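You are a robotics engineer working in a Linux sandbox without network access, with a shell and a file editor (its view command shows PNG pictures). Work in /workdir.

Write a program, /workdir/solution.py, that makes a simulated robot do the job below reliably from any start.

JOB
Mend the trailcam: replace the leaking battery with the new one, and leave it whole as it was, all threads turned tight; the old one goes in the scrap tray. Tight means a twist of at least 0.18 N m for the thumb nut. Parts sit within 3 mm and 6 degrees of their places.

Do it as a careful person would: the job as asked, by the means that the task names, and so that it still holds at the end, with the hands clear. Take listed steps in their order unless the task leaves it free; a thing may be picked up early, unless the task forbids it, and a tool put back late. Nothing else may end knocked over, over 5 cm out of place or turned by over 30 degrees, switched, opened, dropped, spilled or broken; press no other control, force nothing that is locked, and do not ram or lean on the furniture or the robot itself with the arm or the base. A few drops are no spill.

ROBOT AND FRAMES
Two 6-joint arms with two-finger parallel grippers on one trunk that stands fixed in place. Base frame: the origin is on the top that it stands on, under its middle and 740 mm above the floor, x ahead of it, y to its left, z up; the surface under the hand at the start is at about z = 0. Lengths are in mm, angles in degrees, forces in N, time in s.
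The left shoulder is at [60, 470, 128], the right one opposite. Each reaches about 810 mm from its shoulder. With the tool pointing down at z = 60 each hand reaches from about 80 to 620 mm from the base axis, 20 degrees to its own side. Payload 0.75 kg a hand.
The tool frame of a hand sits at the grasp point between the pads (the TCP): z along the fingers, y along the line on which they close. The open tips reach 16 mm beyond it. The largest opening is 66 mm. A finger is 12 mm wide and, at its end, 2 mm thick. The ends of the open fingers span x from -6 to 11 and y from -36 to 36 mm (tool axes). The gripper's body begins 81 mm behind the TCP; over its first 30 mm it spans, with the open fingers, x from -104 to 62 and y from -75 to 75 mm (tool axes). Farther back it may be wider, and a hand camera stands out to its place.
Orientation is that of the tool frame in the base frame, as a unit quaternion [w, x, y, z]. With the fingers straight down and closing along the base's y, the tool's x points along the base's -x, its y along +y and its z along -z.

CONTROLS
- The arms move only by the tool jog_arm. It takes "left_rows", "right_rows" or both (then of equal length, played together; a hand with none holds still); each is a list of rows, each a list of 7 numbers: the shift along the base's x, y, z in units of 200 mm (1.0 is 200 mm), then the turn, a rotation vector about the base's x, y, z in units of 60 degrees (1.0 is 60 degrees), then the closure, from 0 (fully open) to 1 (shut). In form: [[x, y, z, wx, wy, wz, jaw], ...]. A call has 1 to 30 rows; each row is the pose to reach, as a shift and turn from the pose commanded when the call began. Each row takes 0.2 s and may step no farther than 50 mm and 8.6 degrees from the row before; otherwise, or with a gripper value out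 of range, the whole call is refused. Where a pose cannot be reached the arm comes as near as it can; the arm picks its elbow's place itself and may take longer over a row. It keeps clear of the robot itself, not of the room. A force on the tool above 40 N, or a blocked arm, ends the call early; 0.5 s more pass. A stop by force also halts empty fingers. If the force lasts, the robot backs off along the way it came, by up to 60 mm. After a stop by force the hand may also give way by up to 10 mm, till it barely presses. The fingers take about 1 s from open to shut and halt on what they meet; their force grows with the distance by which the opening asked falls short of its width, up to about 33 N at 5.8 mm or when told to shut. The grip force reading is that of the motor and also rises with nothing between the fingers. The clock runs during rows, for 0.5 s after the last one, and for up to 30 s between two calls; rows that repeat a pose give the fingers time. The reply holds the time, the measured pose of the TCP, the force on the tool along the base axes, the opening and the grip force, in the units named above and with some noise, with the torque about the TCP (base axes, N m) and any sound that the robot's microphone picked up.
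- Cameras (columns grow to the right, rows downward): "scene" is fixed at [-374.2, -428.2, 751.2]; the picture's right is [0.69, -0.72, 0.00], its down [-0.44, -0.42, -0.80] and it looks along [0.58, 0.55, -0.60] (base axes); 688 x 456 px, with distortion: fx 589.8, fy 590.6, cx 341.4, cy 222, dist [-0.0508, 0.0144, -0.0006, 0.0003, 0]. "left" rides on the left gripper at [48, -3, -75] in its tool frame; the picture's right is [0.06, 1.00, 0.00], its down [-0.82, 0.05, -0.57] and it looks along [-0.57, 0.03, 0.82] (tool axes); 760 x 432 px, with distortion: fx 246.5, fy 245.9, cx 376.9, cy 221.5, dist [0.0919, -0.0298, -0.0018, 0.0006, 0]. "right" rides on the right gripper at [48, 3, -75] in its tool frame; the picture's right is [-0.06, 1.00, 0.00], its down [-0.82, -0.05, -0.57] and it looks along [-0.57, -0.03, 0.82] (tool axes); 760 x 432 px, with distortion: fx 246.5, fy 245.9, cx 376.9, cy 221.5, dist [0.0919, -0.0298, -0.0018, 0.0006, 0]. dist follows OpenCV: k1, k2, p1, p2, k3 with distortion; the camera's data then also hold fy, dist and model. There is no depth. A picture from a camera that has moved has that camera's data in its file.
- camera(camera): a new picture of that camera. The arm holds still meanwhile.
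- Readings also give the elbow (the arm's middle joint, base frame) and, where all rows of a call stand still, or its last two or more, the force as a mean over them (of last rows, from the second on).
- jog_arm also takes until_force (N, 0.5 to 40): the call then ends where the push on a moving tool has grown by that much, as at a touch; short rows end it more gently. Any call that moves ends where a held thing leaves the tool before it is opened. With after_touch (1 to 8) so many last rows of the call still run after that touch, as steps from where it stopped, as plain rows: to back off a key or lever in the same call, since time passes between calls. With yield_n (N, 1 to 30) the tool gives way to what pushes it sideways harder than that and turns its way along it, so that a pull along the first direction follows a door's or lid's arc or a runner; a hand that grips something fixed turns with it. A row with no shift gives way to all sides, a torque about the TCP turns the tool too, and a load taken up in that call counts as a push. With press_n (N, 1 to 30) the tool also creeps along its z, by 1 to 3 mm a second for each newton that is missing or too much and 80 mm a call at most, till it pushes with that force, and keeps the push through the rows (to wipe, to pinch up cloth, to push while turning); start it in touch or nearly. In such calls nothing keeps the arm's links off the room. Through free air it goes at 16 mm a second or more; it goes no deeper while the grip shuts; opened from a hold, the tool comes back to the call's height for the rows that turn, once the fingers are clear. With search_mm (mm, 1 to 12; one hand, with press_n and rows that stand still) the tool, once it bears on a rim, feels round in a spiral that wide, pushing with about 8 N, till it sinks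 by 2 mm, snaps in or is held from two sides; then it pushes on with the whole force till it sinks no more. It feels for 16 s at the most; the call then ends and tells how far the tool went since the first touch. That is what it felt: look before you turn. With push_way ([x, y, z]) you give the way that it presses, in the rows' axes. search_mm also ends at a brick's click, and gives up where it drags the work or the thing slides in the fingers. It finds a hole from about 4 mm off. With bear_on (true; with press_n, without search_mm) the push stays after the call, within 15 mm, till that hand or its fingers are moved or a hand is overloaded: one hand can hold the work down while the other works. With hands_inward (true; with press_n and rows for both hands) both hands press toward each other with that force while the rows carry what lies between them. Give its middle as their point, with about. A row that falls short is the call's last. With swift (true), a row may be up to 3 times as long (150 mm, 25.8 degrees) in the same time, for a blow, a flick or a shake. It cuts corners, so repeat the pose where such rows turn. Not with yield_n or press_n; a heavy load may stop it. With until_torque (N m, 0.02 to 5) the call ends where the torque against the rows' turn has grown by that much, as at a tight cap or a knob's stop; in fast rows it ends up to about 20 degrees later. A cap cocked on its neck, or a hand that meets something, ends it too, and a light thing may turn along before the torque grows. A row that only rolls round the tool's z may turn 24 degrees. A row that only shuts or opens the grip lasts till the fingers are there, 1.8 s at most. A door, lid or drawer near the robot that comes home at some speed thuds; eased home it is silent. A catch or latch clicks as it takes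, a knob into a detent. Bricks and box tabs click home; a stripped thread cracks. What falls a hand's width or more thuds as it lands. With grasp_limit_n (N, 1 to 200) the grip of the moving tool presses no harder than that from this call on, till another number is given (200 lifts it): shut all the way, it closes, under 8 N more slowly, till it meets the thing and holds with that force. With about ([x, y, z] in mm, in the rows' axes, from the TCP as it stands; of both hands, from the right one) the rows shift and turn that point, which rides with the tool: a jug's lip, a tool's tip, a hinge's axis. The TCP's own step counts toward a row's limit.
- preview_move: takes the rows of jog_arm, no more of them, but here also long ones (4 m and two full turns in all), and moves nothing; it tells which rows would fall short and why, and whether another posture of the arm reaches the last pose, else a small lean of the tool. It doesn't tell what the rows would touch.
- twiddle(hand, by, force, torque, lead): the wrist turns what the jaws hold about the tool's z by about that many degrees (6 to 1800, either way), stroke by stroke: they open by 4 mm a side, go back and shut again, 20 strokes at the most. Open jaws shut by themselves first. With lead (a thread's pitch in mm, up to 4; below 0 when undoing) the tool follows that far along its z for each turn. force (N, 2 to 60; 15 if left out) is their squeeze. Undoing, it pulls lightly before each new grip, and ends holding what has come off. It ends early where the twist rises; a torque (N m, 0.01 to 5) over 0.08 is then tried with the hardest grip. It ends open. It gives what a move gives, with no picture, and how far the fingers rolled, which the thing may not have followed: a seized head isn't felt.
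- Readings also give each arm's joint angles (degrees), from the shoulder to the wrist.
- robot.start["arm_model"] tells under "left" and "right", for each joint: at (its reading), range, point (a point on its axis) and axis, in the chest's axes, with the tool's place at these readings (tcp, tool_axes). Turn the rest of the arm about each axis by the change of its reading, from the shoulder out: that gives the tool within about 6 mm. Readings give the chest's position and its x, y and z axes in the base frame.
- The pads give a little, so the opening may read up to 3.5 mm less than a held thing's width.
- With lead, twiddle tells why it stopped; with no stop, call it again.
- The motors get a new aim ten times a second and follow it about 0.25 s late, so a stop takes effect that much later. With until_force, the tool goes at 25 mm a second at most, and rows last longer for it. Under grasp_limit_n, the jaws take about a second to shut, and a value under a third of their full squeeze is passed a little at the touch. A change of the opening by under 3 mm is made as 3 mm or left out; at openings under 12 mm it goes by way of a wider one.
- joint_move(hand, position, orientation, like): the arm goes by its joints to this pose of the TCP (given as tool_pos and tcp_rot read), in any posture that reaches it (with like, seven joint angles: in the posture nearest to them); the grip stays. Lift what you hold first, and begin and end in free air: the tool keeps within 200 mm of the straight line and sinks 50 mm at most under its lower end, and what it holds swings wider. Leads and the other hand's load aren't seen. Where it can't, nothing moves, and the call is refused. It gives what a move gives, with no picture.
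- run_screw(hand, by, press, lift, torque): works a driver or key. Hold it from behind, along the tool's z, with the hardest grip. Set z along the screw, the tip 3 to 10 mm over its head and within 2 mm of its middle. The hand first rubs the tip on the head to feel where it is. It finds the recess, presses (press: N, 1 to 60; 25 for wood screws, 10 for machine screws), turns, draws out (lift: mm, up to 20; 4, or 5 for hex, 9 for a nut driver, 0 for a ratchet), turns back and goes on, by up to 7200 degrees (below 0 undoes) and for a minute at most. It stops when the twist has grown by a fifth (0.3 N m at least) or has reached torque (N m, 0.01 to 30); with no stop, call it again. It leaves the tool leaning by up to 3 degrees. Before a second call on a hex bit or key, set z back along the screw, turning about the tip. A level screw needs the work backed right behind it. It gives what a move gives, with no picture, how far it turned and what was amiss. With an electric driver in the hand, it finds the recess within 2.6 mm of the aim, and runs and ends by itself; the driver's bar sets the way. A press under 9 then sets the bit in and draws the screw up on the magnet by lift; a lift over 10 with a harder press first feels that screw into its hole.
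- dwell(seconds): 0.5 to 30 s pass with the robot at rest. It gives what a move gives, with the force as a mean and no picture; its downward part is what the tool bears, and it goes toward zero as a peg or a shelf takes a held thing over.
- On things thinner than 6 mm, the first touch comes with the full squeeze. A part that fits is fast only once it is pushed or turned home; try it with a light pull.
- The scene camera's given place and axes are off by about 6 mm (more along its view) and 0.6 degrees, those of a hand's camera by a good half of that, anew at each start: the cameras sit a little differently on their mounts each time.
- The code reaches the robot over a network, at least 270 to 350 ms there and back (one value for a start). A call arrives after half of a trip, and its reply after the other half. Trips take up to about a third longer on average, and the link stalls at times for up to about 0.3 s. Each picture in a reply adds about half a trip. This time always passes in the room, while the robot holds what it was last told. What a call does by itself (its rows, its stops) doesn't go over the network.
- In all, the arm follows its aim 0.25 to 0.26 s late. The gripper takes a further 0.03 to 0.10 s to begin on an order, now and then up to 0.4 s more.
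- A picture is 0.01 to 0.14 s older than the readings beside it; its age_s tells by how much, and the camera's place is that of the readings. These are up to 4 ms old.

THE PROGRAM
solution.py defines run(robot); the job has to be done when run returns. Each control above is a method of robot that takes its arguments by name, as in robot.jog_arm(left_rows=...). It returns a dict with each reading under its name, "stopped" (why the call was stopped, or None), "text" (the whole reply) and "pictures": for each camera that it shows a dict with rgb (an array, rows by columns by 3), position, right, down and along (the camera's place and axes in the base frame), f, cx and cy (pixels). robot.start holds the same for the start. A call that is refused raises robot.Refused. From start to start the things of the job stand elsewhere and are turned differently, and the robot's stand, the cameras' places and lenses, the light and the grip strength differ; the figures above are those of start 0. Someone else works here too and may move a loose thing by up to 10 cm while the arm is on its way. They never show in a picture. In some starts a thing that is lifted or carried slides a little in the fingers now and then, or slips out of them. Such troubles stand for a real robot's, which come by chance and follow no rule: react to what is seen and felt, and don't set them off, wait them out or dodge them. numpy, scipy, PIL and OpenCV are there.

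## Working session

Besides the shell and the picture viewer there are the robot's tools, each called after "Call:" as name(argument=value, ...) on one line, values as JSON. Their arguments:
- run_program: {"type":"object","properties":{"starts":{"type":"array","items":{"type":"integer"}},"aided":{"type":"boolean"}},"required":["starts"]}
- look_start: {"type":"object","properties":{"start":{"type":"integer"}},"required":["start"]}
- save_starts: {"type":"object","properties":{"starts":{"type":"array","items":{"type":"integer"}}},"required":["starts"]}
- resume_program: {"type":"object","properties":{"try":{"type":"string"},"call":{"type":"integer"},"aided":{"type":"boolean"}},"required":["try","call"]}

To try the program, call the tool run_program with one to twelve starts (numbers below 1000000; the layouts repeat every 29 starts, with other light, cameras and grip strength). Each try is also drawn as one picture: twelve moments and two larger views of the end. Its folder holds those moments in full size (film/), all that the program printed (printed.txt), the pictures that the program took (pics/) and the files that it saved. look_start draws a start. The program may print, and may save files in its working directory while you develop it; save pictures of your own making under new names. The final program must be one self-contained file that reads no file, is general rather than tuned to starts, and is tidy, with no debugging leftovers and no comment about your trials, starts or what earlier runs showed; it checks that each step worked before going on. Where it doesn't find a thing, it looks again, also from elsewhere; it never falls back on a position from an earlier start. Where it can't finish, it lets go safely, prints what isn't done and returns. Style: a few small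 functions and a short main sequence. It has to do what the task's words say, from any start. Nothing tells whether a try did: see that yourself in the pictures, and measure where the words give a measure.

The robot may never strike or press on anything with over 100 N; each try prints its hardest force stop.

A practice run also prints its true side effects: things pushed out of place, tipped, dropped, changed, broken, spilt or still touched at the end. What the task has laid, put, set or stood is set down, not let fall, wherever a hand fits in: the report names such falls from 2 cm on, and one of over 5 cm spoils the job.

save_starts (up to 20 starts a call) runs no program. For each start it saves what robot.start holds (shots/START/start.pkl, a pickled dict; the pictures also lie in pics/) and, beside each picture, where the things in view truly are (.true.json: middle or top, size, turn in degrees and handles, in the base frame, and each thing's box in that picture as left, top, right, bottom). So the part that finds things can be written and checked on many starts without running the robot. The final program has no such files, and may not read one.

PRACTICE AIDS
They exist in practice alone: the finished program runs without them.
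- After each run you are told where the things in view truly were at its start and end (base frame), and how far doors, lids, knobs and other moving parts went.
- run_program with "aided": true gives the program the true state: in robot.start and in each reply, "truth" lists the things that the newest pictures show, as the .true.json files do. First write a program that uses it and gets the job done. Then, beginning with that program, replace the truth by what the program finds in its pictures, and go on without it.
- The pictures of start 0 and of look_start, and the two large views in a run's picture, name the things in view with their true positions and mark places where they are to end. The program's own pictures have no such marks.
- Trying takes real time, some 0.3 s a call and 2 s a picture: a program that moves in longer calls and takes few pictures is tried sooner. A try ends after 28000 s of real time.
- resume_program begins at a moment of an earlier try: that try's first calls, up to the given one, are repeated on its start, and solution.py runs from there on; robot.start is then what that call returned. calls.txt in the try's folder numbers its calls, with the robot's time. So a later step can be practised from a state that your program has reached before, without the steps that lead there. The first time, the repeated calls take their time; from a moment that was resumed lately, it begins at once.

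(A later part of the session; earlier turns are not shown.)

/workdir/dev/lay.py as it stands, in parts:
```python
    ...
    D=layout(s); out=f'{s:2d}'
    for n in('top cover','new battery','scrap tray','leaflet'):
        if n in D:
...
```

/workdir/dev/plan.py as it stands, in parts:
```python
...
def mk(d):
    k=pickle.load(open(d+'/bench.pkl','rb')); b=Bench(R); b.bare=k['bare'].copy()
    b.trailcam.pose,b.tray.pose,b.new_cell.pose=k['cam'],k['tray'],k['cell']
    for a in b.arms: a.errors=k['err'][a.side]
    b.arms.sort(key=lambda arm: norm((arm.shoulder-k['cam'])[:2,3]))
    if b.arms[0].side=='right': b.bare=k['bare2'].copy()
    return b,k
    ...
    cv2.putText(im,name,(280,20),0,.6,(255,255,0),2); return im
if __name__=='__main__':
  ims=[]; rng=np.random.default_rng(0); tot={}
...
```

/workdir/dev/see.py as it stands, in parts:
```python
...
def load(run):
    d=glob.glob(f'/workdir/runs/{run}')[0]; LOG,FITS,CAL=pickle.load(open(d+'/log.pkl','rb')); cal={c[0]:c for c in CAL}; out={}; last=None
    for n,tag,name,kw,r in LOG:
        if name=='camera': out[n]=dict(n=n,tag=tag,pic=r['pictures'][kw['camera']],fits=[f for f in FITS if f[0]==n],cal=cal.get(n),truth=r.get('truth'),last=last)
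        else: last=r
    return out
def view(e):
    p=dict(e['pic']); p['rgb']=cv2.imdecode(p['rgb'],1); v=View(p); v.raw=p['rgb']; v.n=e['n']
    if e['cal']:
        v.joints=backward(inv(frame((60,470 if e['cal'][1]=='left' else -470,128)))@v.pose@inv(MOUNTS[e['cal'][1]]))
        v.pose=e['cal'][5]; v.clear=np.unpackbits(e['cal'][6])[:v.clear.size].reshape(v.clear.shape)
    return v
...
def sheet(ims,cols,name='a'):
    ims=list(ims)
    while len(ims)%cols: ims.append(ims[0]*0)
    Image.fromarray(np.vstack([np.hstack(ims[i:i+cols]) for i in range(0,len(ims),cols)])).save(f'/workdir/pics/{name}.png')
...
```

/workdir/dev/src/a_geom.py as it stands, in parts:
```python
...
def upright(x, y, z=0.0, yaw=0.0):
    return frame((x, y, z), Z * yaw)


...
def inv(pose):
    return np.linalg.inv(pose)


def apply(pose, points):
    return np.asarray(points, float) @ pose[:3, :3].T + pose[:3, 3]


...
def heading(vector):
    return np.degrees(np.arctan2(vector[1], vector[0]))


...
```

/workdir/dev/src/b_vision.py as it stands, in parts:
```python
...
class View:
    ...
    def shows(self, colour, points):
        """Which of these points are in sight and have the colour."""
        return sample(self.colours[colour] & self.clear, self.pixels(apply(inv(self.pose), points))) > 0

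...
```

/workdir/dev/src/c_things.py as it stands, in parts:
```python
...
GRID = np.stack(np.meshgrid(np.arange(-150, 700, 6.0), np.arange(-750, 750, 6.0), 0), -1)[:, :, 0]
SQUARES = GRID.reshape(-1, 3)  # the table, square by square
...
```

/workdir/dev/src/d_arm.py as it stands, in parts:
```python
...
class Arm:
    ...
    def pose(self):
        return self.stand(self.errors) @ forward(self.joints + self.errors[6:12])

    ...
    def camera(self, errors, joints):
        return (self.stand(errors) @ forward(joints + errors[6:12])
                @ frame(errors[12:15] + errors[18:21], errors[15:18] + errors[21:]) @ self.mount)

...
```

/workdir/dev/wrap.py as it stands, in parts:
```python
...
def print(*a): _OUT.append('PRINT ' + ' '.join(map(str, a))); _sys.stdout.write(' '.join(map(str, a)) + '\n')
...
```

View /workdir/pics/a.png

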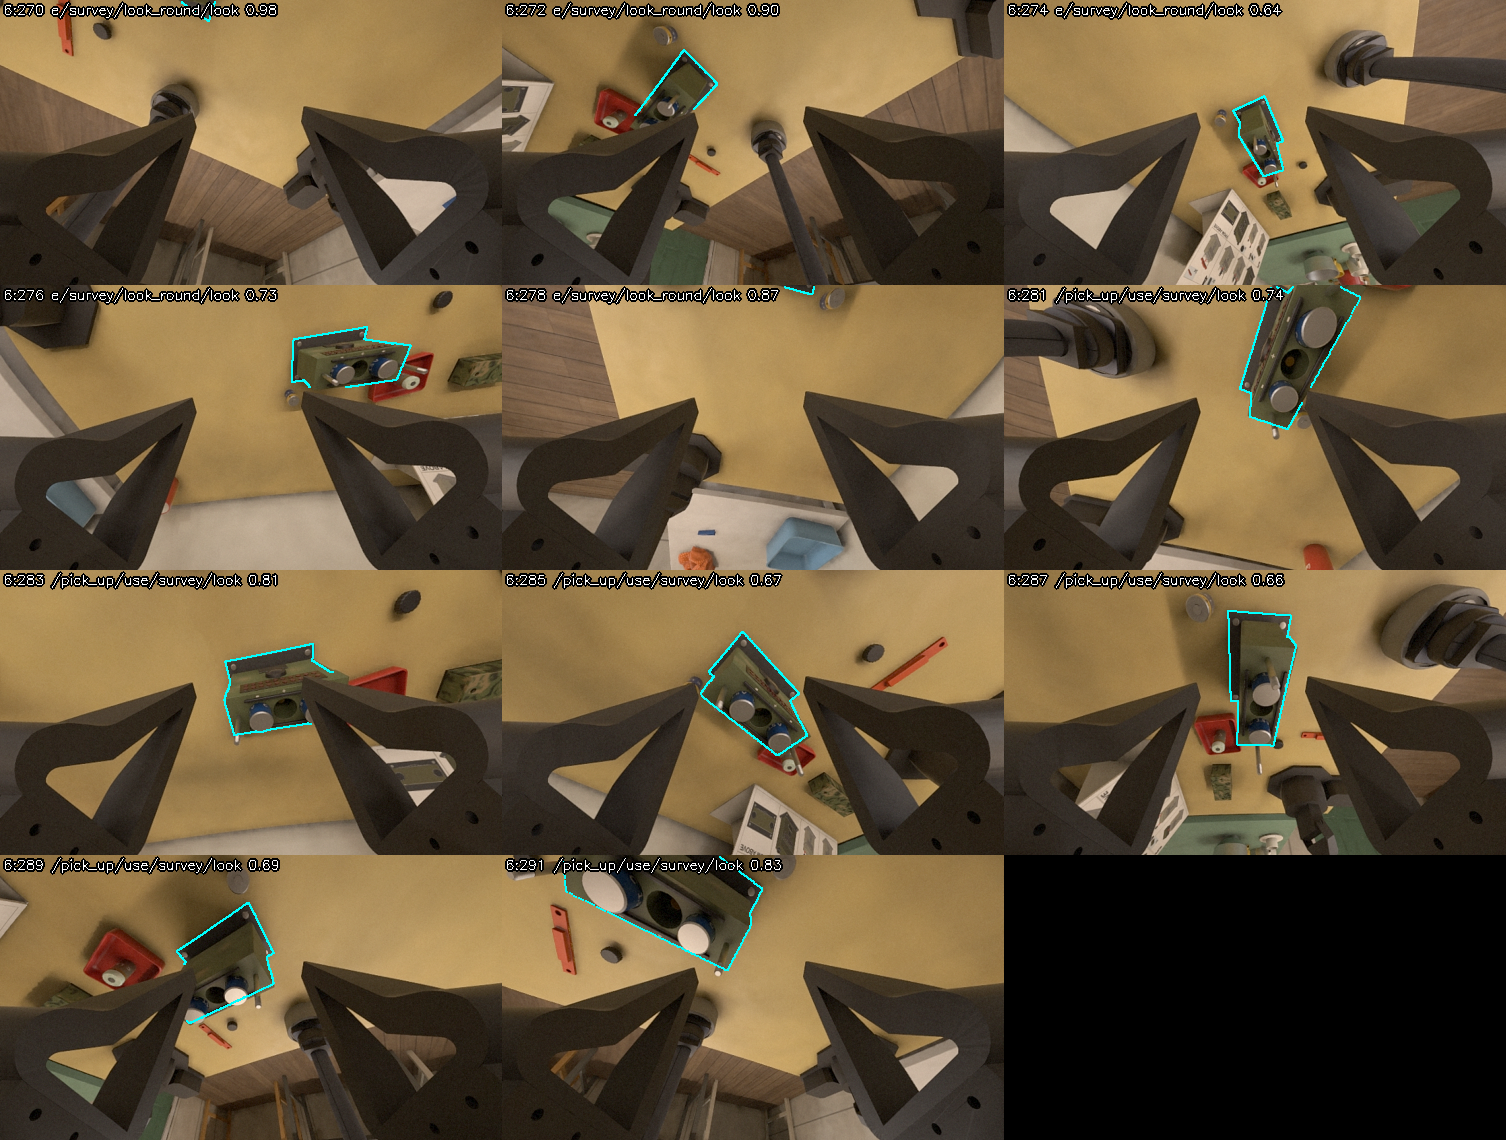

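```bash
cd /workdir/dev; cat > carve.py <<'EOF'
from plan import *
def views_of(d,side):
    E=load(d[14:]); b,k=mk(d); arm=[a for a in b.arms if a.side==side][0]; vs=[]
    for e in E.values():
        if e['cal'] and e['cal'][1]==side and 'survey' in e['tag']:
            v=view(e); arm.mount=e['cal'][4]; v.pose=arm.camera(arm.errors,v.joints); vs.append(v)
    tr={t['name']:t for e in E.values() for t in e['truth'] or []}
    return vs[-11:],tr,b
if __name__=='__main__':
  ims=[]
  for d in [glob.glob(f'/workdir/runs/01[567]_start{n}')[0] for n in sys.argv[1:]]:
    vs,tr,b=views_of(d,'left'); H=np.full(len(SQUARES),280.)
    for h in range(260,-1,-20):
        for v in vs: H[v.shows('table',SQUARES+Z*h)]=h
    im=cv2.applyColorMap(np.uint8(H/280*255).reshape(GRID.shape[:2]),cv2.COLORMAP_JET)[...,::-1].copy(); im[H.reshape(GRID.shape[:2])==0]=230
    im=cv2.resize(np.ascontiguousarray(im[80:].transpose(1,0,2)[::-1,::-1]),None,fx=3,fy=3,interpolation=0)
    px=lambda p:(int((744-p[1])/2+1),int((696-p[0])/2+1))
    L=tr['leaflet']; c=tr['top cover']; print(L)
    off=b.trailcam.pose@inv(upright(*c['centre'][:2],0,round(heading(b.trailcam.pose[:,0])/90)*90))
    q=apply(off@upright(*L['centre'][:2],0,L['yaw']),[(sx*L['size'][0]/2,sy*L['size'][1]/2,0) for sx,sy in((1,1),(1,-1),(-1,-1),(-1,1))])
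    cv2.polylines(im,[np.int32([px(p) for p in q])],True,(0,0,0),1)
    for r in(200,550): cv2.circle(im,px((60,470)),r//2,(255,0,255))
    cv2.putText(im,d[-2:],(420,200),0,.8,(0,0,0),2); ims.append(im)
  sheet(ims,3)
EOF
python3 carve.py 56 55 50 48 36 32 42 30 47
```

```text
{'name': 'leaflet', 'centre': [354.0, 383.0, 133.0], 'size': [420.0, 193.0, 265.0], 'yaw': -98.0, 'tilt': 0, 'foot_top_z': [0.0, 265.0]}
{'name': 'leaflet', 'centre': [417.0, 328.0, 133.0], 'size': [420.0, 193.0, 265.0], 'yaw': -107.0, 'tilt': 0, 'foot_top_z': [0.0, 265.0]}
{'name': 'leaflet', 'centre': [369.0, 355.0, 133.0], 'size': [420.0, 193.0, 265.0], 'yaw': -102.0, 'tilt': 0, 'foot_top_z': [0.0, 265.0]}
{'name': 'leaflet', 'centre': [406.0, 421.0, 133.0], 'size': [420.0, 193.0, 265.0], 'yaw': -94.0, 'tilt': 0, 'foot_top_z': [0.0, 265.0]}
{'name': 'leaflet', 'centre': [524.0, 431.0, 133.0], 'size': [420.0, 193.0, 265.0], 'yaw': -81.0, 'tilt': 0, 'foot_top_z': [0.0, 265.0]}
{'name': 'leaflet', 'centre': [364.0, 393.0, 133.0], 'size': [420.0, 193.0, 265.0], 'yaw': -75.0, 'tilt': 0, 'foot_top_z': [0.0, 265.0]}
{'name': 'leaflet', 'centre': [391.0, 383.0, 133.0], 'size': [420.0, 193.0, 265.0], 'yaw': -96.0, 'tilt': 0, 'foot_top_z': [0.0, 265.0]}
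{'name': 'leaflet', 'centre': [532.0, 450.0, 133.0], 'size': [420.0, 193.0, 265.0], 'yaw': -77.0, 'tilt': 0, 'foot_top_z': [0.0, 265.0]}
{'name': 'leaflet', 'centre': [511.0, 373.0, 133.0], 'size': [420.0, 193.0, 265.0], 'yaw': -111.0, 'tilt': 0, 'foot_top_z': [0.0, 265.0]}
```

View /workdir/pics/a.png

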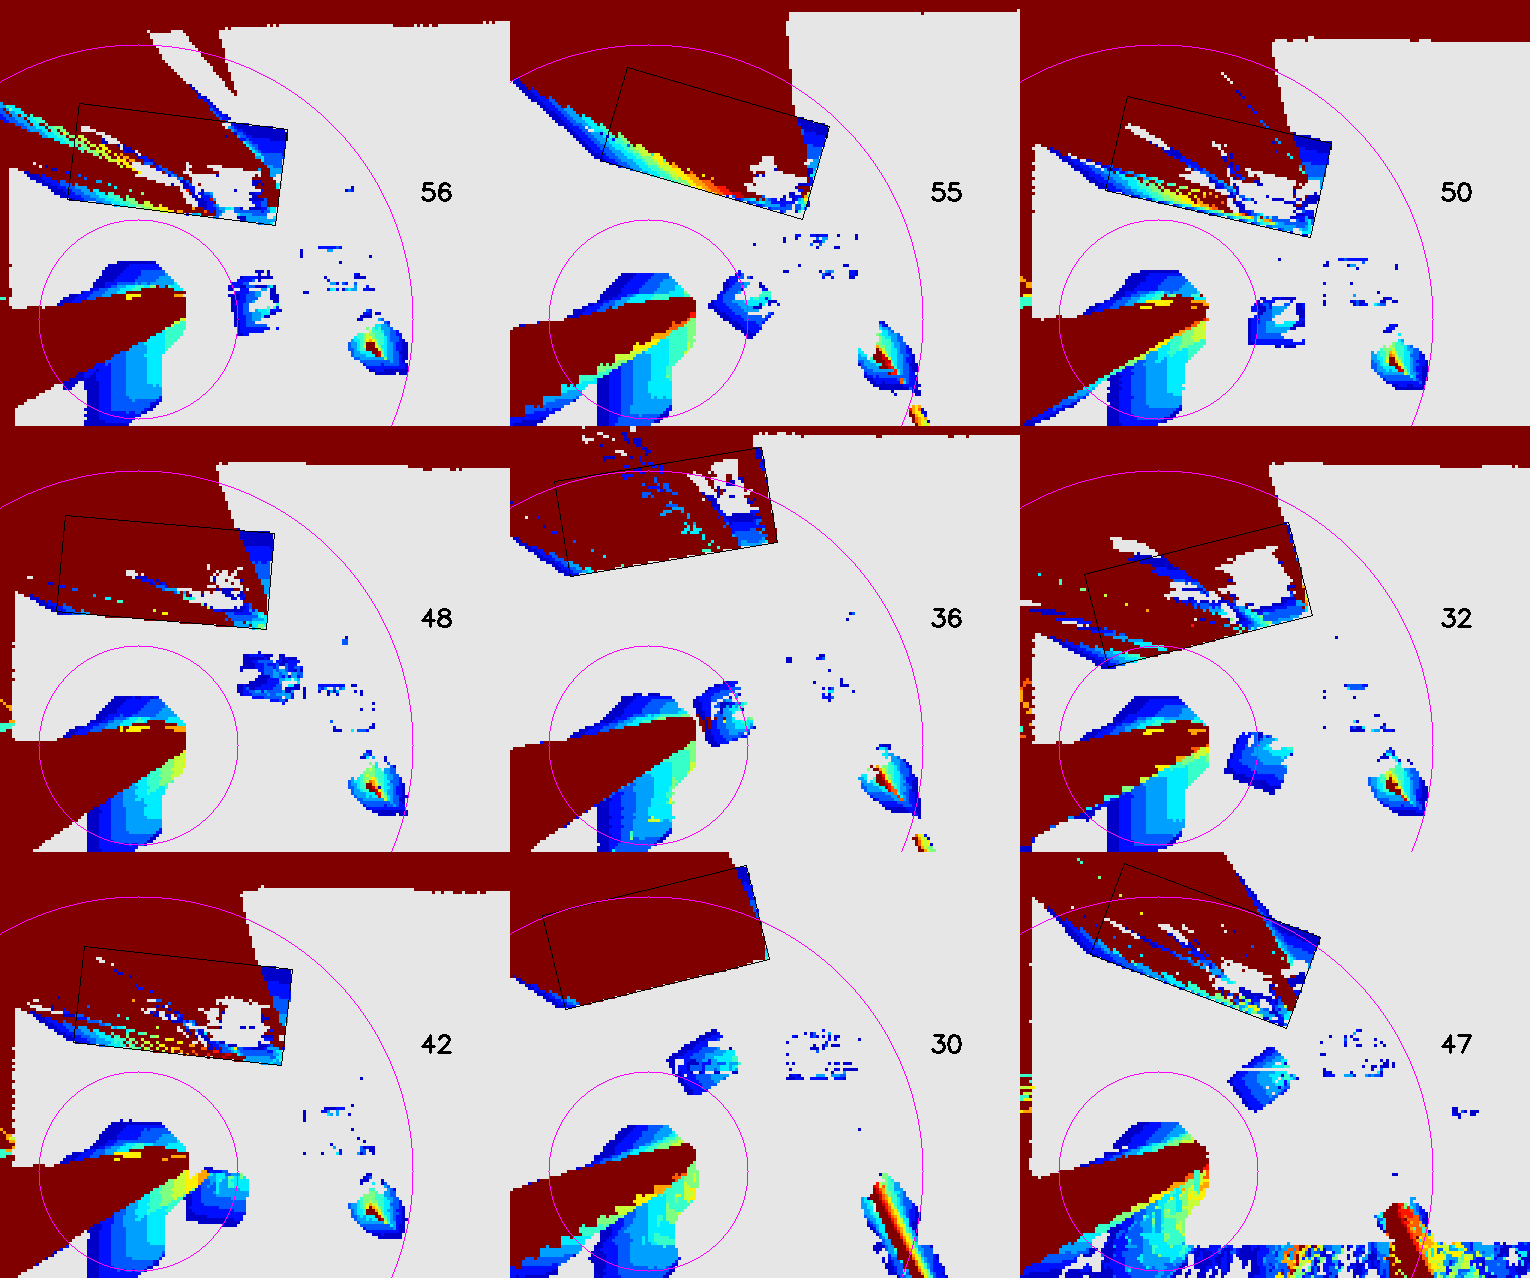

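```bash
cd /workdir/dev; ls; wc -l src/*.py; cat src/a_geom.py src/b_vision.py
```

```text
bare.py
build.sh
carve.py
corr.pkl
dat.py
fing.pkl
kin.py
lay.py
leak.py
lib0.py
m1.py
mont.py
old
only_survey.py
plan.py
poses.pkl
s1.py
see.py
slides.py
src
sub.py
t1.py
t10.py
t11.py
t12.py
t13.py
t14.py
t15.py
t16.py
t17.py
t18.py
t19.py
t2.py
t20.py
t3.py
t4.py
t5.py
t6.py
t7.py
t8.py
t9.py
tipz.py
vis0.py
wrap.py
   61 src/a_geom.py
  184 src/b_vision.py
   81 src/c_things.py
  247 src/d_arm.py
  256 src/e_bench.py
  338 src/f_job.py
 1167 total
from operator import itemgetter

import cv2
import numpy as np
from scipy.spatial import ConvexHull
from scipy.spatial.transform import Rotation

X, Y, Z = np.eye(3)
DOWN = np.diag([1.0, -1, -1, 1])  # turns an upright frame into that of a hand with its fingers down


class Failed(Exception):
    """A step that cannot be finished."""


class Mishap(Failed):
    """A step that went wrong and can be tried again."""


# ---------------------------------------------------------------- frames

def frame(at=(0, 0, 0), turn=(0, 0, 0)):
    """4x4 pose from a place and a rotation vector in degrees."""
    pose = np.eye(4)
    pose[:3, :3] = cv2.Rodrigues(np.radians(np.array(turn, float)))[0]
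    pose[:3, 3] = at
    return pose


def upright(x, y, z=0.0, yaw=0.0):
    return frame((x, y, z), Z * yaw)


def raised(pose, by):
    return frame(Z * by) @ pose


def inv(pose):
    return np.linalg.inv(pose)


def apply(pose, points):
    return np.asarray(points, float) @ pose[:3, :3].T + pose[:3, 3]


def turn_between(a, b):
    """Rotation vector (base axes, degrees) that takes pose a's axes to pose b's."""
    return Rotation.from_matrix(b[:3, :3] @ a[:3, :3].T).as_rotvec(degrees=True)


def heading(vector):
    return np.degrees(np.arctan2(vector[1], vector[0]))


def wrap(angle):
    return (angle + 180) % 360 - 180


def norm(vectors):
    return np.linalg.norm(vectors, axis=-1)

# ---------------------------------------------------------------- outlines in pictures

class Solid:
    """A convex piece of a thing, with sample points along its edges."""

    def __init__(self, corners):
        self.corners = np.array(corners, float)
        hull = ConvexHull(self.corners)
        self.planes = np.unique(hull.equations.round(6), axis=0)
        samples = []
        for i, others in enumerate(hull.neighbors):
            for j in others[others > i]:
                one, two = hull.equations[[i, j], :3]
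                if one @ two < 0.9999:
                    a, b = self.corners[np.intersect1d(hull.simplices[i], hull.simplices[j])]
                    count = int(np.ceil(norm(b - a) / 1.5))
                    samples += [(a + (b - a) * (k + 0.5) / count, (b - a) / norm(b - a), one, two)
                                for k in range(count)]
        self.samples = np.array(samples)

    def rim(self, eye):
        """Point, tangent and outward direction of the edges that bound the solid as seen from eye."""
        facing = np.einsum('nij,nj->ni', self.samples[:, 2:], eye - self.samples[:, 0]) > 0
        point, tangent, one, two = self.samples[facing[:, 0] != facing[:, 1]].transpose(1, 0, 2)
        outward = np.cross(tangent, eye - point)
        outward *= (np.sign((outward * (one + two)).sum(1)) / (norm(outward) + 1e-9))[:, None]
        return np.stack([point, tangent, outward], 1)

    def meets(self, points, eye):
        """Whether the line of sight through each point meets the solid."""
        height = self.planes[:, :3] @ eye + self.planes[:, 3]
        slope = (points - eye) @ self.planes[:, :3].T + 1e-9
        cross = -height / slope
        return np.where(slope < 0, cross, 0).max(1) < np.where(slope > 0, cross, np.inf).min(1)


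def block(length, width, low, high):
    return Solid([(x * length / 2, y * width / 2, z) for x in (-1, 1) for y in (-1, 1) for z in (low, high)])


def drum(radius, low, high, centres=((0, 0),)):
    """An upright cylinder, or with several centres a block with rounded corners."""
    return Solid([(x + radius * np.cos(a), y + radius * np.sin(a), z)
                  for x, y in centres for a in np.radians(range(0, 360, 10)) for z in (low, high)])


def sample(image, pixels):
    """Image values at pixels (any leading shape); zero outside."""
    flat = np.asarray(pixels, np.float32).reshape(-1, 2)
    padded = np.resize(flat, (len(flat) // 1000 + 1, 1000, 2))
    values = cv2.remap(image, padded, None, cv2.INTER_LINEAR).reshape(-1, *image.shape[2:])
    return values[:len(flat)].reshape(pixels.shape[:-1] + image.shape[2:])


def closed(mask, size):
    """The mask with its gaps of up to this size filled."""
    return cv2.morphologyEx(np.uint8(mask), cv2.MORPH_CLOSE, np.ones((size, size)))


def colour_masks(rgb):
    """Masks of the colours that matter, judged against the yellow table in the same picture."""
    logs = np.log(cv2.GaussianBlur(rgb, (0, 0), 0.8) + 6)
    warm, yellow, light = logs[..., 0] - logs[..., 1], logs[..., 1] - logs[..., 2], logs.mean(2)
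    table = (yellow > min(0.3, yellow.max() - 0.1)) & (abs(warm - 0.2) < 0.25) & (light > np.median(light))
    warm, yellow, light = (tone - np.median(tone[table]) for tone in (warm, yellow, light))
    masks = {'table': (abs(warm - 0.02) < 0.13) & (abs(yellow - 0.02) < 0.22) & (light > -1.0),
             'green': (warm < -0.09) & (yellow > -0.38) & (light < -0.25),
             'red': warm > 0.33,
             'grey': (yellow < -0.22) & (warm < 0.1)}
    masks = {name: closed(mask, 3) for name, mask in masks.items()}
    masks['green'] = closed(cv2.morphologyEx(masks['green'], cv2.MORPH_OPEN, np.ones((3, 3))), 15)  # camouflage
    return masks


class View:
    """A picture with its lens. pose is the camera's place; clear masks out the fingers."""

    CHANNELS = np.array([[0.4, 1.0, 0.0], [0.45, -1.0, 1.0], [0.15, 0.0, -1.0]], np.float32)  # light, red, yellow

    def __init__(self, picture):
        self.rgb = cv2.GaussianBlur(np.asarray(picture['rgb'], np.float32), (0, 0), 0.7)
        self.focal = np.array([picture['f'], picture.get('fy', picture['f'])])
        self.centre = np.array([picture['cx'], picture['cy']])
        self.dist = np.array(picture.get('dist', np.zeros(5)), float)
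        self.pose = frame(picture['position'])
        self.pose[:3, :3] = Rotation.from_matrix([picture[key] for key in ('right', 'down', 'along')]).as_matrix().T
        self.clear = np.zeros(self.rgb.shape[:2], np.uint8)
        self.clear[3:-3, 3:-3] = 1
        self.colours = colour_masks(self.rgb)

    def pixels(self, points):
        """Pixels of points given in the camera's frame."""
        k1, k2, p1, p2, k3 = self.dist
        x, y = points[:, :2].T / np.maximum(points[:, 2], 1.0)
        r2 = np.minimum(x * x + y * y, 3.2)
        gain = 1 + r2 * (k1 + r2 * (k2 + r2 * k3))
        bent = np.c_[x * gain + 2 * p1 * x * y + p2 * (r2 + 2 * x * x),
                     y * gain + 2 * p2 * x * y + p1 * (r2 + 2 * y * y)]
        return np.clip(bent * self.focal + self.centre, -2e4, 2e4)

    def shows(self, colour, points):
        """Which of these points are in sight and have the colour."""
        return sample(self.colours[colour] & self.clear, self.pixels(apply(inv(self.pose), points))) > 0

    def outline(self, solids, to_camera):
        """Samples of a thing's silhouette, where this picture should show it."""
        eye = inv(to_camera)[:3, 3]
        edges = np.concatenate([solid.rim(eye) for solid in solids])
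        edges = edges[sample(self.clear, self.pixels(apply(to_camera, edges[:, 0]))) > 0]
        for solid in solids:
            edges = edges[~solid.meets(edges[:, 0] + 0.5 * edges[:, 2], eye)]
        return edges

    def trace(self, edges, to_camera):
        """Edge samples in the picture: pixel, unit tangent, outward unit normal, and pixels per mm of edge."""
        at = self.pixels(apply(to_camera, edges[:, 0]))
        along, outward = (self.pixels(apply(to_camera, edges[:, 0] + edges[:, k])) - at for k in (1, 2))
        size = norm(along) + 1e-9
        along /= size[:, None]
        across = along[:, ::-1] * (1, -1)
        return at, along, across * np.sign((across * outward).sum(1, keepdims=True)), size

    def match(self, edges, to_camera, span):
        """For each edge sample: the best edge pixel within span across it, its normal, strength and size."""
        at, along, across, size = self.trace(edges, to_camera)
        steps = np.arange(-span - 1.5, span + 1.6, 0.5)
        line = at[:, None] + steps[:, None] * across[:, None]
        tone = sum(sample(self.rgb, line + k * along[:, None]) for k in (-1.5, 0, 1.5)) @ self.CHANNELS / 3
        change = tone[:, 4:] - tone[:, :-4]
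        slope, free = norm(change), sample(self.clear, line) > 0
        before, here, after = slope[:, :-2], slope[:, 1:-1], slope[:, 2:]
        peak = (here >= before) & (here > after) & free[:, :-6] & free[:, 6:]
        onto_table = np.where(change[:, 1:-1, 2] > 0, 1, 0.25)
        contrast = peak * here * onto_table / (tone[..., 0].mean(1, keepdims=True) + 20)
        best = np.arange(len(at)), (contrast * np.exp(-(steps[3:-3] / span) ** 2)).argmax(1)
        refine = (after - before)[best] / np.maximum(2 * here - before - after, 1e-3)[best] / 4
        offset = steps[3:-3][best[1]] + np.clip(refine, -0.25, 0.25)
        strength = np.clip((contrast[best] - 0.04) / 0.12, 0, 1)
        return at + offset[:, None] * across, across, strength, np.minimum(size, 1.5)

    def fit(self, outline, to_camera, mean, doubt, start=None, spans=(10, 7, 5, 3, 2, 2)):
        """Finds the parameters x, of this prior mean and covariance, that lay an outline on the picture's edges.

        to_camera(x) is the thing's pose in the camera and outline(pose) its edge samples.
        Returns the share of the outline that lies on an edge, x, and the covariance of x.
        """
        x, prior = mean if start is None else start, np.linalg.inv(doubt)
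        for span in spans:
            edges = outline(to_camera(x))
            if len(edges) < 15:
                return 0.0, mean, doubt
            found, across, strength, size = self.match(edges, to_camera(x), span)
            miss, *nudged = [((self.pixels(apply(to_camera(x + nudge), edges[:, 0])) - found) * across).sum(1)
                             for nudge in np.vstack([0 * x, np.eye(len(x)) * 0.01])]
            slopes, step = (np.transpose(nudged) - miss[:, None]) / 0.01, 0 * x
            for cut in np.linspace(1.5, 0.6, 6) * span:
                weight = 0.3 * strength * size * np.clip(1 - ((miss + slopes @ step) / cut) ** 2, 0, 1) ** 2
                known = slopes.T * weight @ slopes + prior
                step = -np.linalg.solve(known, slopes.T @ (weight * miss) + prior @ (x - mean))
            x = x + step
        share = np.average((abs(miss + slopes @ step) < 1.0) & (strength > 0.2), weights=size)
        return share, x, np.linalg.inv(known)

    def likeness(self, thing, pose):
        """How well the thing's colour fills its silhouette at this pose and stays out of a ring round it."""
        to_camera = inv(self.pose) @ pose
        shapes = [self.pixels(apply(to_camera, solid.corners)) for solid in thing.patch]
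        ring = int(np.clip(7 * self.focal[0] / norm(to_camera[:3, 3]), 3, 15))
        low = np.clip(np.vstack(shapes).min(0) - ring - 1, 0, None).astype(int)
        high = np.clip(np.vstack(shapes).max(0) + ring + 2, 0, None).astype(int)
        window = np.s_[low[1]:high[1], low[0]:high[0]]
        clear, colour = self.clear[window], self.colours[thing.colour][window]
        if not clear.any():
            return 0.0
        inside = np.zeros_like(clear)
        hulls = [cv2.convexHull(np.int32((shape - low) * 8)) for shape in shapes]
        for hull in hulls:
            cv2.fillConvexPoly(inside, hull, 1, shift=3)
        around = (cv2.dilate(inside, np.ones((2 * ring + 1,) * 2)) - inside) & clear
        area = max(inside.sum(), max(map(cv2.contourArea, hulls)) / 64)
        inside &= clear
        return (inside & colour).sum() / max(inside.sum(), 0.75 * area) - (around & colour).sum() / (around.sum() + 1)
```

```bash
cd /workdir/dev; cat src/c_things.py src/d_arm.py
```

```text
# ---------------------------------------------------------------- the things

GRID = np.stack(np.meshgrid(np.arange(-150, 700, 6.0), np.arange(-750, 750, 6.0), 0), -1)[:, :, 0]
SQUARES = GRID.reshape(-1, 3)  # the table, square by square
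STUD_X, STUD_TOP, TRAY_FLOOR = 56, 177, 4
BODY = [block(150, 90, 0, 3), block(133, 51.3, 3, 94), block(136, 52, 94, 125)]
NUT = [drum(13.15, 6, 16.7), drum(8, 0, 6)]
COVER = [block(136, 52, 0, 40)]
BAR = [block(60, 14, 4.5, 12.5), block(126, 18, 0, 4.5)]
CELL = [drum(13, 0, 48), drum(4, 48, 50)]
TRAY = [drum(8, 0, 25, [(x, y) for x in (-47, 47) for y in (-34.5, 34.5)])]


class Thing:
    """Its frame is at the middle of its foot, x along its length. pose: where it stands on the table, if known."""

    def __init__(self, name, solids, colour):
        self.name, self.solids, self.colour, self.pose = name, solids, colour, None
        self.length, self.width, self.height = np.ptp(np.vstack([solid.corners for solid in solids]), axis=0)
        self.round = self.length < 1.1 * self.width
        top = solids[0].corners[:, 2].max()
        self.patch = [drum(self.width / 2, top - 2, top)] if self.round else solids  # what shows its colour


class Part(Thing):
    """A thing that belongs at place (x, z) on the trailcam. It is held across its first solid, at grip_height.

    Heights over its place: from entry on it is clear of the trailcam; under home it is past all that could hold
    it up; rise is where it now sits, None while it is off.
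    """

    def __init__(self, name, solids, colour, place, grip_height, entry, home, rise=0):
        super().__init__(name, solids, colour)
        self.place, self.entry, self.home, self.rise = upright(place[0], 0, place[1]), entry, home, rise
        self.grip_height, self.grip_width = grip_height, np.ptp(solids[0].corners[:, 1])
        self.grip = frame(Z * grip_height) @ DOWN


def thumb_nut(x):
    return Part('thumb nut', NUT, 'grey', (x, 165), grip_height=21, entry=12, home=8.7)


def battery(name, x, rise=0):
    return Part(name, CELL, 'grey', (x, 97), grip_height=53.5, entry=50, home=10, rise=rise)


def climb(view, thing, pose):
    """Moves a guess of a thing's pose uphill in likeness."""
    best = view.likeness(thing, pose)
    ways = np.array([(1, 0, 0, 0), (0, 1, 0, 0)] + [(0, 0, 0, 1)] * (not thing.round))
    for stride in (16, 8, 8, 4, 2, 12, 6, 3, 1.5, 1):
        for way in np.vstack([ways, -ways]):
            score = view.likeness(thing, pose @ upright(*stride * way))
            if score > best:
                best, pose = score, pose @ upright(*stride * way)
    return best, pose


def sightings(view, thing, where=True):
    """Poses on these squares at which the picture seems to show the thing, with their likeness, the best first."""
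    floor, found = 0 if thing.pose is None else thing.pose[2, 3], []
    patches = view.shows(thing.colour, SQUARES + Z * (floor + thing.patch[0].corners[:, 2].mean())) & where
    count, labels = cv2.connectedComponents(np.uint8(patches).reshape(GRID.shape[:2]), connectivity=4)
    for patch in (GRID[labels == label] for label in range(1, count)):
        if 36 * len(patch) > 0.25 * thing.length * thing.width:
            guesses = [upright(*patch.mean(0)[:2], floor, yaw) for yaw in range(0, 1 if thing.round else 180, 15)]
            guesses.sort(key=lambda pose: -view.likeness(thing, pose))
            found.append(max((climb(view, thing, pose) for pose in guesses[:3]), key=itemgetter(0)))
    return sorted(found, key=itemgetter(0), reverse=True)


def measure(view, thing, pose, spread, drops=(0,)):
    """The thing's pose by its outline, sought near this pose and so far below; unchanged if no outline fits."""
    def posed(x):
        return pose @ frame(x[:3] + Z * (thing.height - 6), x[3:]) @ frame(-Z * (thing.height - 6))
    fits = [view.fit(lambda to_camera: view.outline(thing.solids, to_camera), lambda x: inv(view.pose) @ posed(x),
                     np.zeros(6), np.diag(np.square(spread)), np.array([0, 0, -drop, 0, 0, 0.0])) for drop in drops]
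    share, x, _ = max(fits, key=lambda fit: fit[0] - 0.01 * norm(fit[1]))
    return posed(x) if share > 0.65 else pose


# ---------------------------------------------------------------- an arm

UPPER_ARM, ELBOW_BEND, FOREARM, HAND = 305.85, 11.227, 300.0, 199.7
TIP, FULL_GAP = 18.7, 66.0
MOUNTS = {'left': frame((47.9, -2.9, -73.6), (-28.07, -26.43, 83.65)),
          'right': frame((48.1, 2.9, -74.8), (-26.86, -28.54, 90.21))}
FINGER_EDGE = np.array([(17.7, 19.7, -28.1), (9.0, -0.3, 16.5), (-1.3, -0.35, 16.5), (-16.7, 3.4, -32.5)])
FINGER_ROOT = np.array([(31, 70, -50), (-25, 5.4, -59), (-25, 70, -59)])
JOINT_SLACK = np.array([0.2, 0.65, 0.45, 0.1, 0.3, 0.25])


def forward(joints):
    """The tool's pose, seen from the shoulder."""
    swing, lift, elbow, twist, wrist, roll = joints
    return (frame(turn=Z * swing) @ frame(turn=Y * (lift + ELBOW_BEND)) @ frame(Z * UPPER_ARM, Y * (elbow - ELBOW_BEND))
            @ frame(Z * FOREARM, Z * twist) @ frame(turn=Y * wrist) @ frame(Z * HAND, Z * roll))


def backward(pose):
    """The joints, elbow up, for a pose seen from the shoulder."""
    wrist = apply(pose, -Z * HAND)
    span, swing = norm(wrist), heading(wrist)
    lean = heading((wrist[2], norm(wrist[:2])))
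    upper, fore = (np.degrees(np.arccos(min(1, (a * a + span * span - b * b) / (2 * a * span))))
                   for a, b in ((UPPER_ARM, FOREARM), (FOREARM, UPPER_ARM)))
    rest = inv(frame(turn=Z * swing) @ frame(turn=Y * (lean + fore))) @ pose
    return np.array([swing, lean - upper - ELBOW_BEND, upper + fore + ELBOW_BEND, heading(rest[:2, 2]),
                     np.degrees(np.arccos(rest[2, 2])), heading((-rest[2, 0], rest[2, 1]))])


def yielding(joints, press):
    """How far the soft joints give under the arm's weight while the hand presses down with this force."""
    upper, fore = np.sin(np.radians(joints[1] + np.array([ELBOW_BEND, joints[2]])))
    return np.array([0, 1.05 * upper + 0.53 * fore - 0.05 * press * (upper + fore), (0.4 - 0.05 * press) * fore, 0, 0, 0])


def finger_outline():
    edges = []
    for side in (-1, 1):
        corners = (FINGER_EDGE + Y * FULL_GAP / 2) * (1, side, 1)
        edges += [(a + (b - a) * part, (b - a) / norm(b - a), -side * Y)
                  for a, b in zip(corners, corners[1:]) for part in np.linspace(0.1, 0.9, 24)]
    return np.array(edges)


class Arm:
    """One arm with its camera. Poses are true ones: the readings are corrected by what the pictures have shown.

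    errors holds the shift and turn of the arm's stand, the offsets of its joints, the shift and turn of its
    camera, and the shift and turn by which the reading of one picture is off.
    """

    SPREAD = np.array([30, 30, 6, 0.7, 0.7, 3] + [1, 1, 1, 3, 2.5, 2] + [0.5, 0.5, 0.7, 0.25, 0.25, 0.25]
                      + [0.2, 0.2, 0.2, 0.05, 0.05, 0.05])

    def __init__(self, robot, side):
        self.robot, self.side, self.reply = robot, side, robot.start
        self.outward = 1 if side == 'left' else -1
        self.shoulder = frame((60, 470 * self.outward, 128))
        self.forget_errors()
        self.mount = MOUNTS[side]
        self.bias, self.slack = np.zeros(6), JOINT_SLACK.copy()
        self.aim, self.jaw = None, 0.0
        self.calibrated = False
        self.load, self.hold = None, None

    def forget_errors(self):
        self.errors, self.doubt = np.zeros(24), np.diag(self.SPREAD ** 2)

    def read(self, name):
        return self.reply[f'{self.side}_{name}']

    @property
    def joints(self):
        pose = frame(self.read('tool_pos'), Rotation.from_quat(np.roll(self.read('tcp_rot'), -1)).as_rotvec(True))
        return backward(inv(self.shoulder) @ pose)

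    @property
    def pose(self):
        return self.stand(self.errors) @ forward(self.joints + self.errors[6:12])

    @property
    def holding(self):
        return self.load is not None and self.read('finger_gap') > self.load.grip_width - 5

    def stand(self, errors):
        return self.shoulder @ frame(errors[:3], errors[3:6])

    def solve(self, pose):
        return backward(inv(self.stand(self.errors)) @ pose) - self.errors[6:12]

    def reaches(self, pose):
        _, _, elbow, _, wrist, roll = self.solve(pose)
        return 28 < elbow < 160 and wrist < 122 and abs(roll) < 165

    def facing(self, point, roll):
        """The pose at this point with the fingers down and the wrist at this roll."""
        return upright(*point, heading(point - self.shoulder[:3, 3]) + 180 - roll) @ DOWN

    def drawn_in(self, pose):
        """The pose, shifted toward the shoulder as far as the reach demands."""
        inward = (self.shoulder - pose)[:3, 3] * (1, 1, 0)
        shifted = (frame(inward * part) @ pose for part in np.arange(0, 0.6, 0.005))
        return next((pose for pose in shifted if self.solve(pose)[2] > 32), pose)

    def camera(self, errors, joints):
        return (self.stand(errors) @ forward(joints + errors[6:12])
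                @ frame(errors[12:15] + errors[18:21], errors[15:18] + errors[21:]) @ self.mount)

    def look(self):
        view = View(self.robot.camera(camera=self.side)['pictures'][self.side])
        view.joints = backward(inv(self.shoulder) @ view.pose @ inv(MOUNTS[self.side]))
        view.pose = self.camera(self.errors, view.joints)
        for side in (-1, 1):
            corners = (np.vstack([FINGER_EDGE, FINGER_ROOT]) + Y * self.read('finger_gap') / 2) * (1, side, 1)
            hull = cv2.convexHull(np.int32(view.pixels(apply(inv(self.mount), corners))))
            cv2.fillConvexPoly(view.clear, hull, 0)
            cv2.polylines(view.clear, [hull], True, 0, 7)
        return view

    def find_mount(self):
        """Finds where the camera sits on the hand, by the open fingers in its picture."""
        view, edges = View(self.robot.camera(camera=self.side)['pictures'][self.side]), finger_outline()
        fits = [view.fit(lambda pose: edges, lambda x: inv(frame(x[:3], x[3:]) @ MOUNTS[self.side]), np.zeros(6),
                         np.diag([8, 4, 11, 0.06, 0.06, 0.06]), np.array([a, b, 0.0, 0, 0, 0]))
                for a in (-6, -2, 2, 6) for b in (-3, 0, 3)]
        share, x, _ = max(fits, key=itemgetter(0))
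        if share > 0.6:
            self.mount = frame(x[:3], x[3:]) @ MOUNTS[self.side]
        return share > 0.6

    def register(self, view, solids, place):
        """Corrects the arm's errors by a thing of known place in the picture. Returns how well it fits, or 0."""
        def fit(start):
            return view.fit(lambda pose: view.outline(solids, pose), lambda x: inv(self.camera(x, view.joints)) @ place,
                            self.errors, self.doubt, start, (14, 10, 7, 5, 3, 2, 2))
        share, errors, doubt = fit(self.errors)
        if share < 0.9:
            share, errors, doubt = fit(errors)
        if share < 0.78:
            return 0
        self.errors[:18], self.doubt[:18, :18] = errors[:18], doubt[:18, :18]
        self.doubt[:3, :3] += 0.01 * np.eye(3)
        return share

    def anchor(self):
        """Shifts and turns the frame of all poses so that the arm stands where it should. Returns that change."""
        stand = frame(self.errors[:3], self.errors[3:6])
        level = upright(*self.errors[:2], 0, self.errors[5])
        self.errors[:6] = 0, 0, self.errors[2], *turn_between(np.eye(4), inv(level) @ stand)
        return self.shoulder @ inv(level) @ inv(self.shoulder)

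    def send(self, rows, aim, **limits):
        """Plays rows of shift and turn that lead to this aim. Returns whether they ended at the torque asked."""
        rows = [[*map(float, shift / 200), *map(float, turn / 60), self.jaw] for shift, turn in rows]
        self.reply = self.robot.jog_arm(**{f'{self.side}_rows': rows}, **limits)
        stopped = self.reply['stopped']
        self.aim = self.joints if stopped else aim
        if stopped and 'torque' not in stopped:
            raise Mishap(stopped)
        return bool(stopped)

    def reset_aim(self):
        """In free air: commands the pose that holds the arm where it is, so that the command is known."""
        joints = self.joints
        self.aim, self.bias = joints - yielding(joints, 0), np.zeros(6)
        pose = self.shoulder @ forward(self.aim)
        self.reply = self.robot.joint_move(hand=self.side, position=pose[:3, 3].tolist(),
                                           orientation=np.roll(Rotation.from_matrix(pose[:3, :3]).as_quat(), 1).tolist())

    def move(self, goal, pace=30.0, press=None):
        """Goes straight to a pose, leading each joint by its sag and friction. press: the force that it is to bear."""
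        start, end = self.joints, self.solve(goal)
        here, there = forward(start)[:3, 3], forward(end)[:3, 3]
        turn = abs(end - start)[[0, 3, 5]].sum() + abs((end - start)[[1, 2, 4]].sum())
        count = int(max(norm(there - here) / pace, turn / 6.5)) + 1
        aims, way, last = [], np.zeros(6), start
        for part in np.r_[np.linspace(0, 1, count + 1)[1:], 1, 1]:
            pose = forward(start + (end - start) * part)
            pose[:3, 3] = here + (there - here) * part
            joints = backward(pose)
            way, last = np.clip(way + (joints - last) / 0.1, -1, 1), joints
            aims.append(joints - yielding(joints, press or 0) + self.bias + way * self.slack)
        aims.append(aims[-1] - way * self.slack)
        for part in np.array_split(aims, len(aims) // 24 + 1):
            origin = forward(self.aim)
            self.send([((pose - origin)[:3, 3], turn_between(origin, pose)) for pose in map(forward, part)], part[-1])
        if press is None:
            short = np.clip(end - self.joints, -0.6, 0.6) * (abs(way) > 0.9)
            self.bias += 0.3 * short
            self.slack = np.clip(self.slack + 0.2 * short * way, 0.4 * JOINT_SLACK, 1.8 * JOINT_SLACK)

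    def travel(self, goal):
        """Goes to a pose; unless it is close by, high enough for the fingers and their load to clear the trailcam."""
        height = STUD_TOP + 18 + (self.load.grip_height if self.load else TIP)

        def way_up(pose):
            rise = height - pose[2, 3]
            straight = max([0] + [by for by in np.linspace(0, rise, 30) if self.reaches(raised(pose, by))])
            return [raised(pose, straight)] * bool(straight > 3) + [self.drawn_in(raised(pose, rise))] * bool(rise > straight + 3)
        close = norm((goal - self.pose)[:2, 3]) < 38 and norm(turn_between(self.pose, goal)) < 12
        for pose in [goal] if close else way_up(self.pose) + way_up(goal)[::-1] + [goal]:
            self.move(pose, 22 if self.load else 32)

    def settle(self, goal, tip=10.0, within=0.5):
        """Brings the point that lies tip beyond the TCP onto the goal's axis. The last bit is left to the wrist,
        which is finer than the arm. Returns the goal with the slight lean that this takes."""
        point, leaned = apply(goal, Z * tip), goal
        for _ in range(8):
            self.move(leaned, 15)
            wrist = apply(self.pose, -Z * HAND)
            leaned = goal.copy()
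            if norm((wrist - apply(goal, -Z * HAND)) * (1, 1, 1.8)) < 2.3:
                axis = (point - wrist) / norm(point - wrist)
                leaned = frame(turn=np.degrees(np.cross(goal[:3, 2], axis))) @ goal
                leaned[:3, 3] = wrist + axis * HAND
                if norm((apply(self.pose, Z * tip) - point)[:2]) < within:
                    break
        return raised(leaned, goal[2, 3] - leaned[2, 3])

    def lower(self, goal, force):
        """Feels its way down toward and past the goal till it bears with this force. Returns the height left."""
        press = 0.0
        start = left = self.pose[2, 3] - goal[2, 3]
        while press < force - 3 and left > -8:
            step = 6 if press == 0 and 9 < left < start - 9 else 3
            self.move(raised(goal, left - step), step / 2, press)
            gained, left = left - self.pose[2, 3] + goal[2, 3], self.pose[2, 3] - goal[2, 3]
            press = max(0.0, press + 1.5 * (step - gained) - 1)
        return left

    def roll(self, by, rest=0, **limits):
        """Rolls the wrist alone, clockwise from above, and rests. Returns whether it ended at the torque asked."""
        axis, angles = forward(self.aim)[:3, 2], np.linspace(0, by, int(abs(by) / 21) + 2)[1:]
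        rows = [(0 * Z, axis * angle) for angle in [*angles, *[by] * rest]]
        return self.send(rows, self.aim + (0, 0, 0, 0, 0, by), **limits)

    def open(self, gap=FULL_GAP):
        self.jaw = float(max(0.0, 1 - gap / FULL_GAP))
        self.send([(0 * Z, 0 * Z)], self.aim)

    def shut(self, force=200):
        self.jaw = 1.0
        self.send([(0 * Z, 0 * Z)], self.aim, grasp_limit_n=force)
        return self.read('finger_gap')
```

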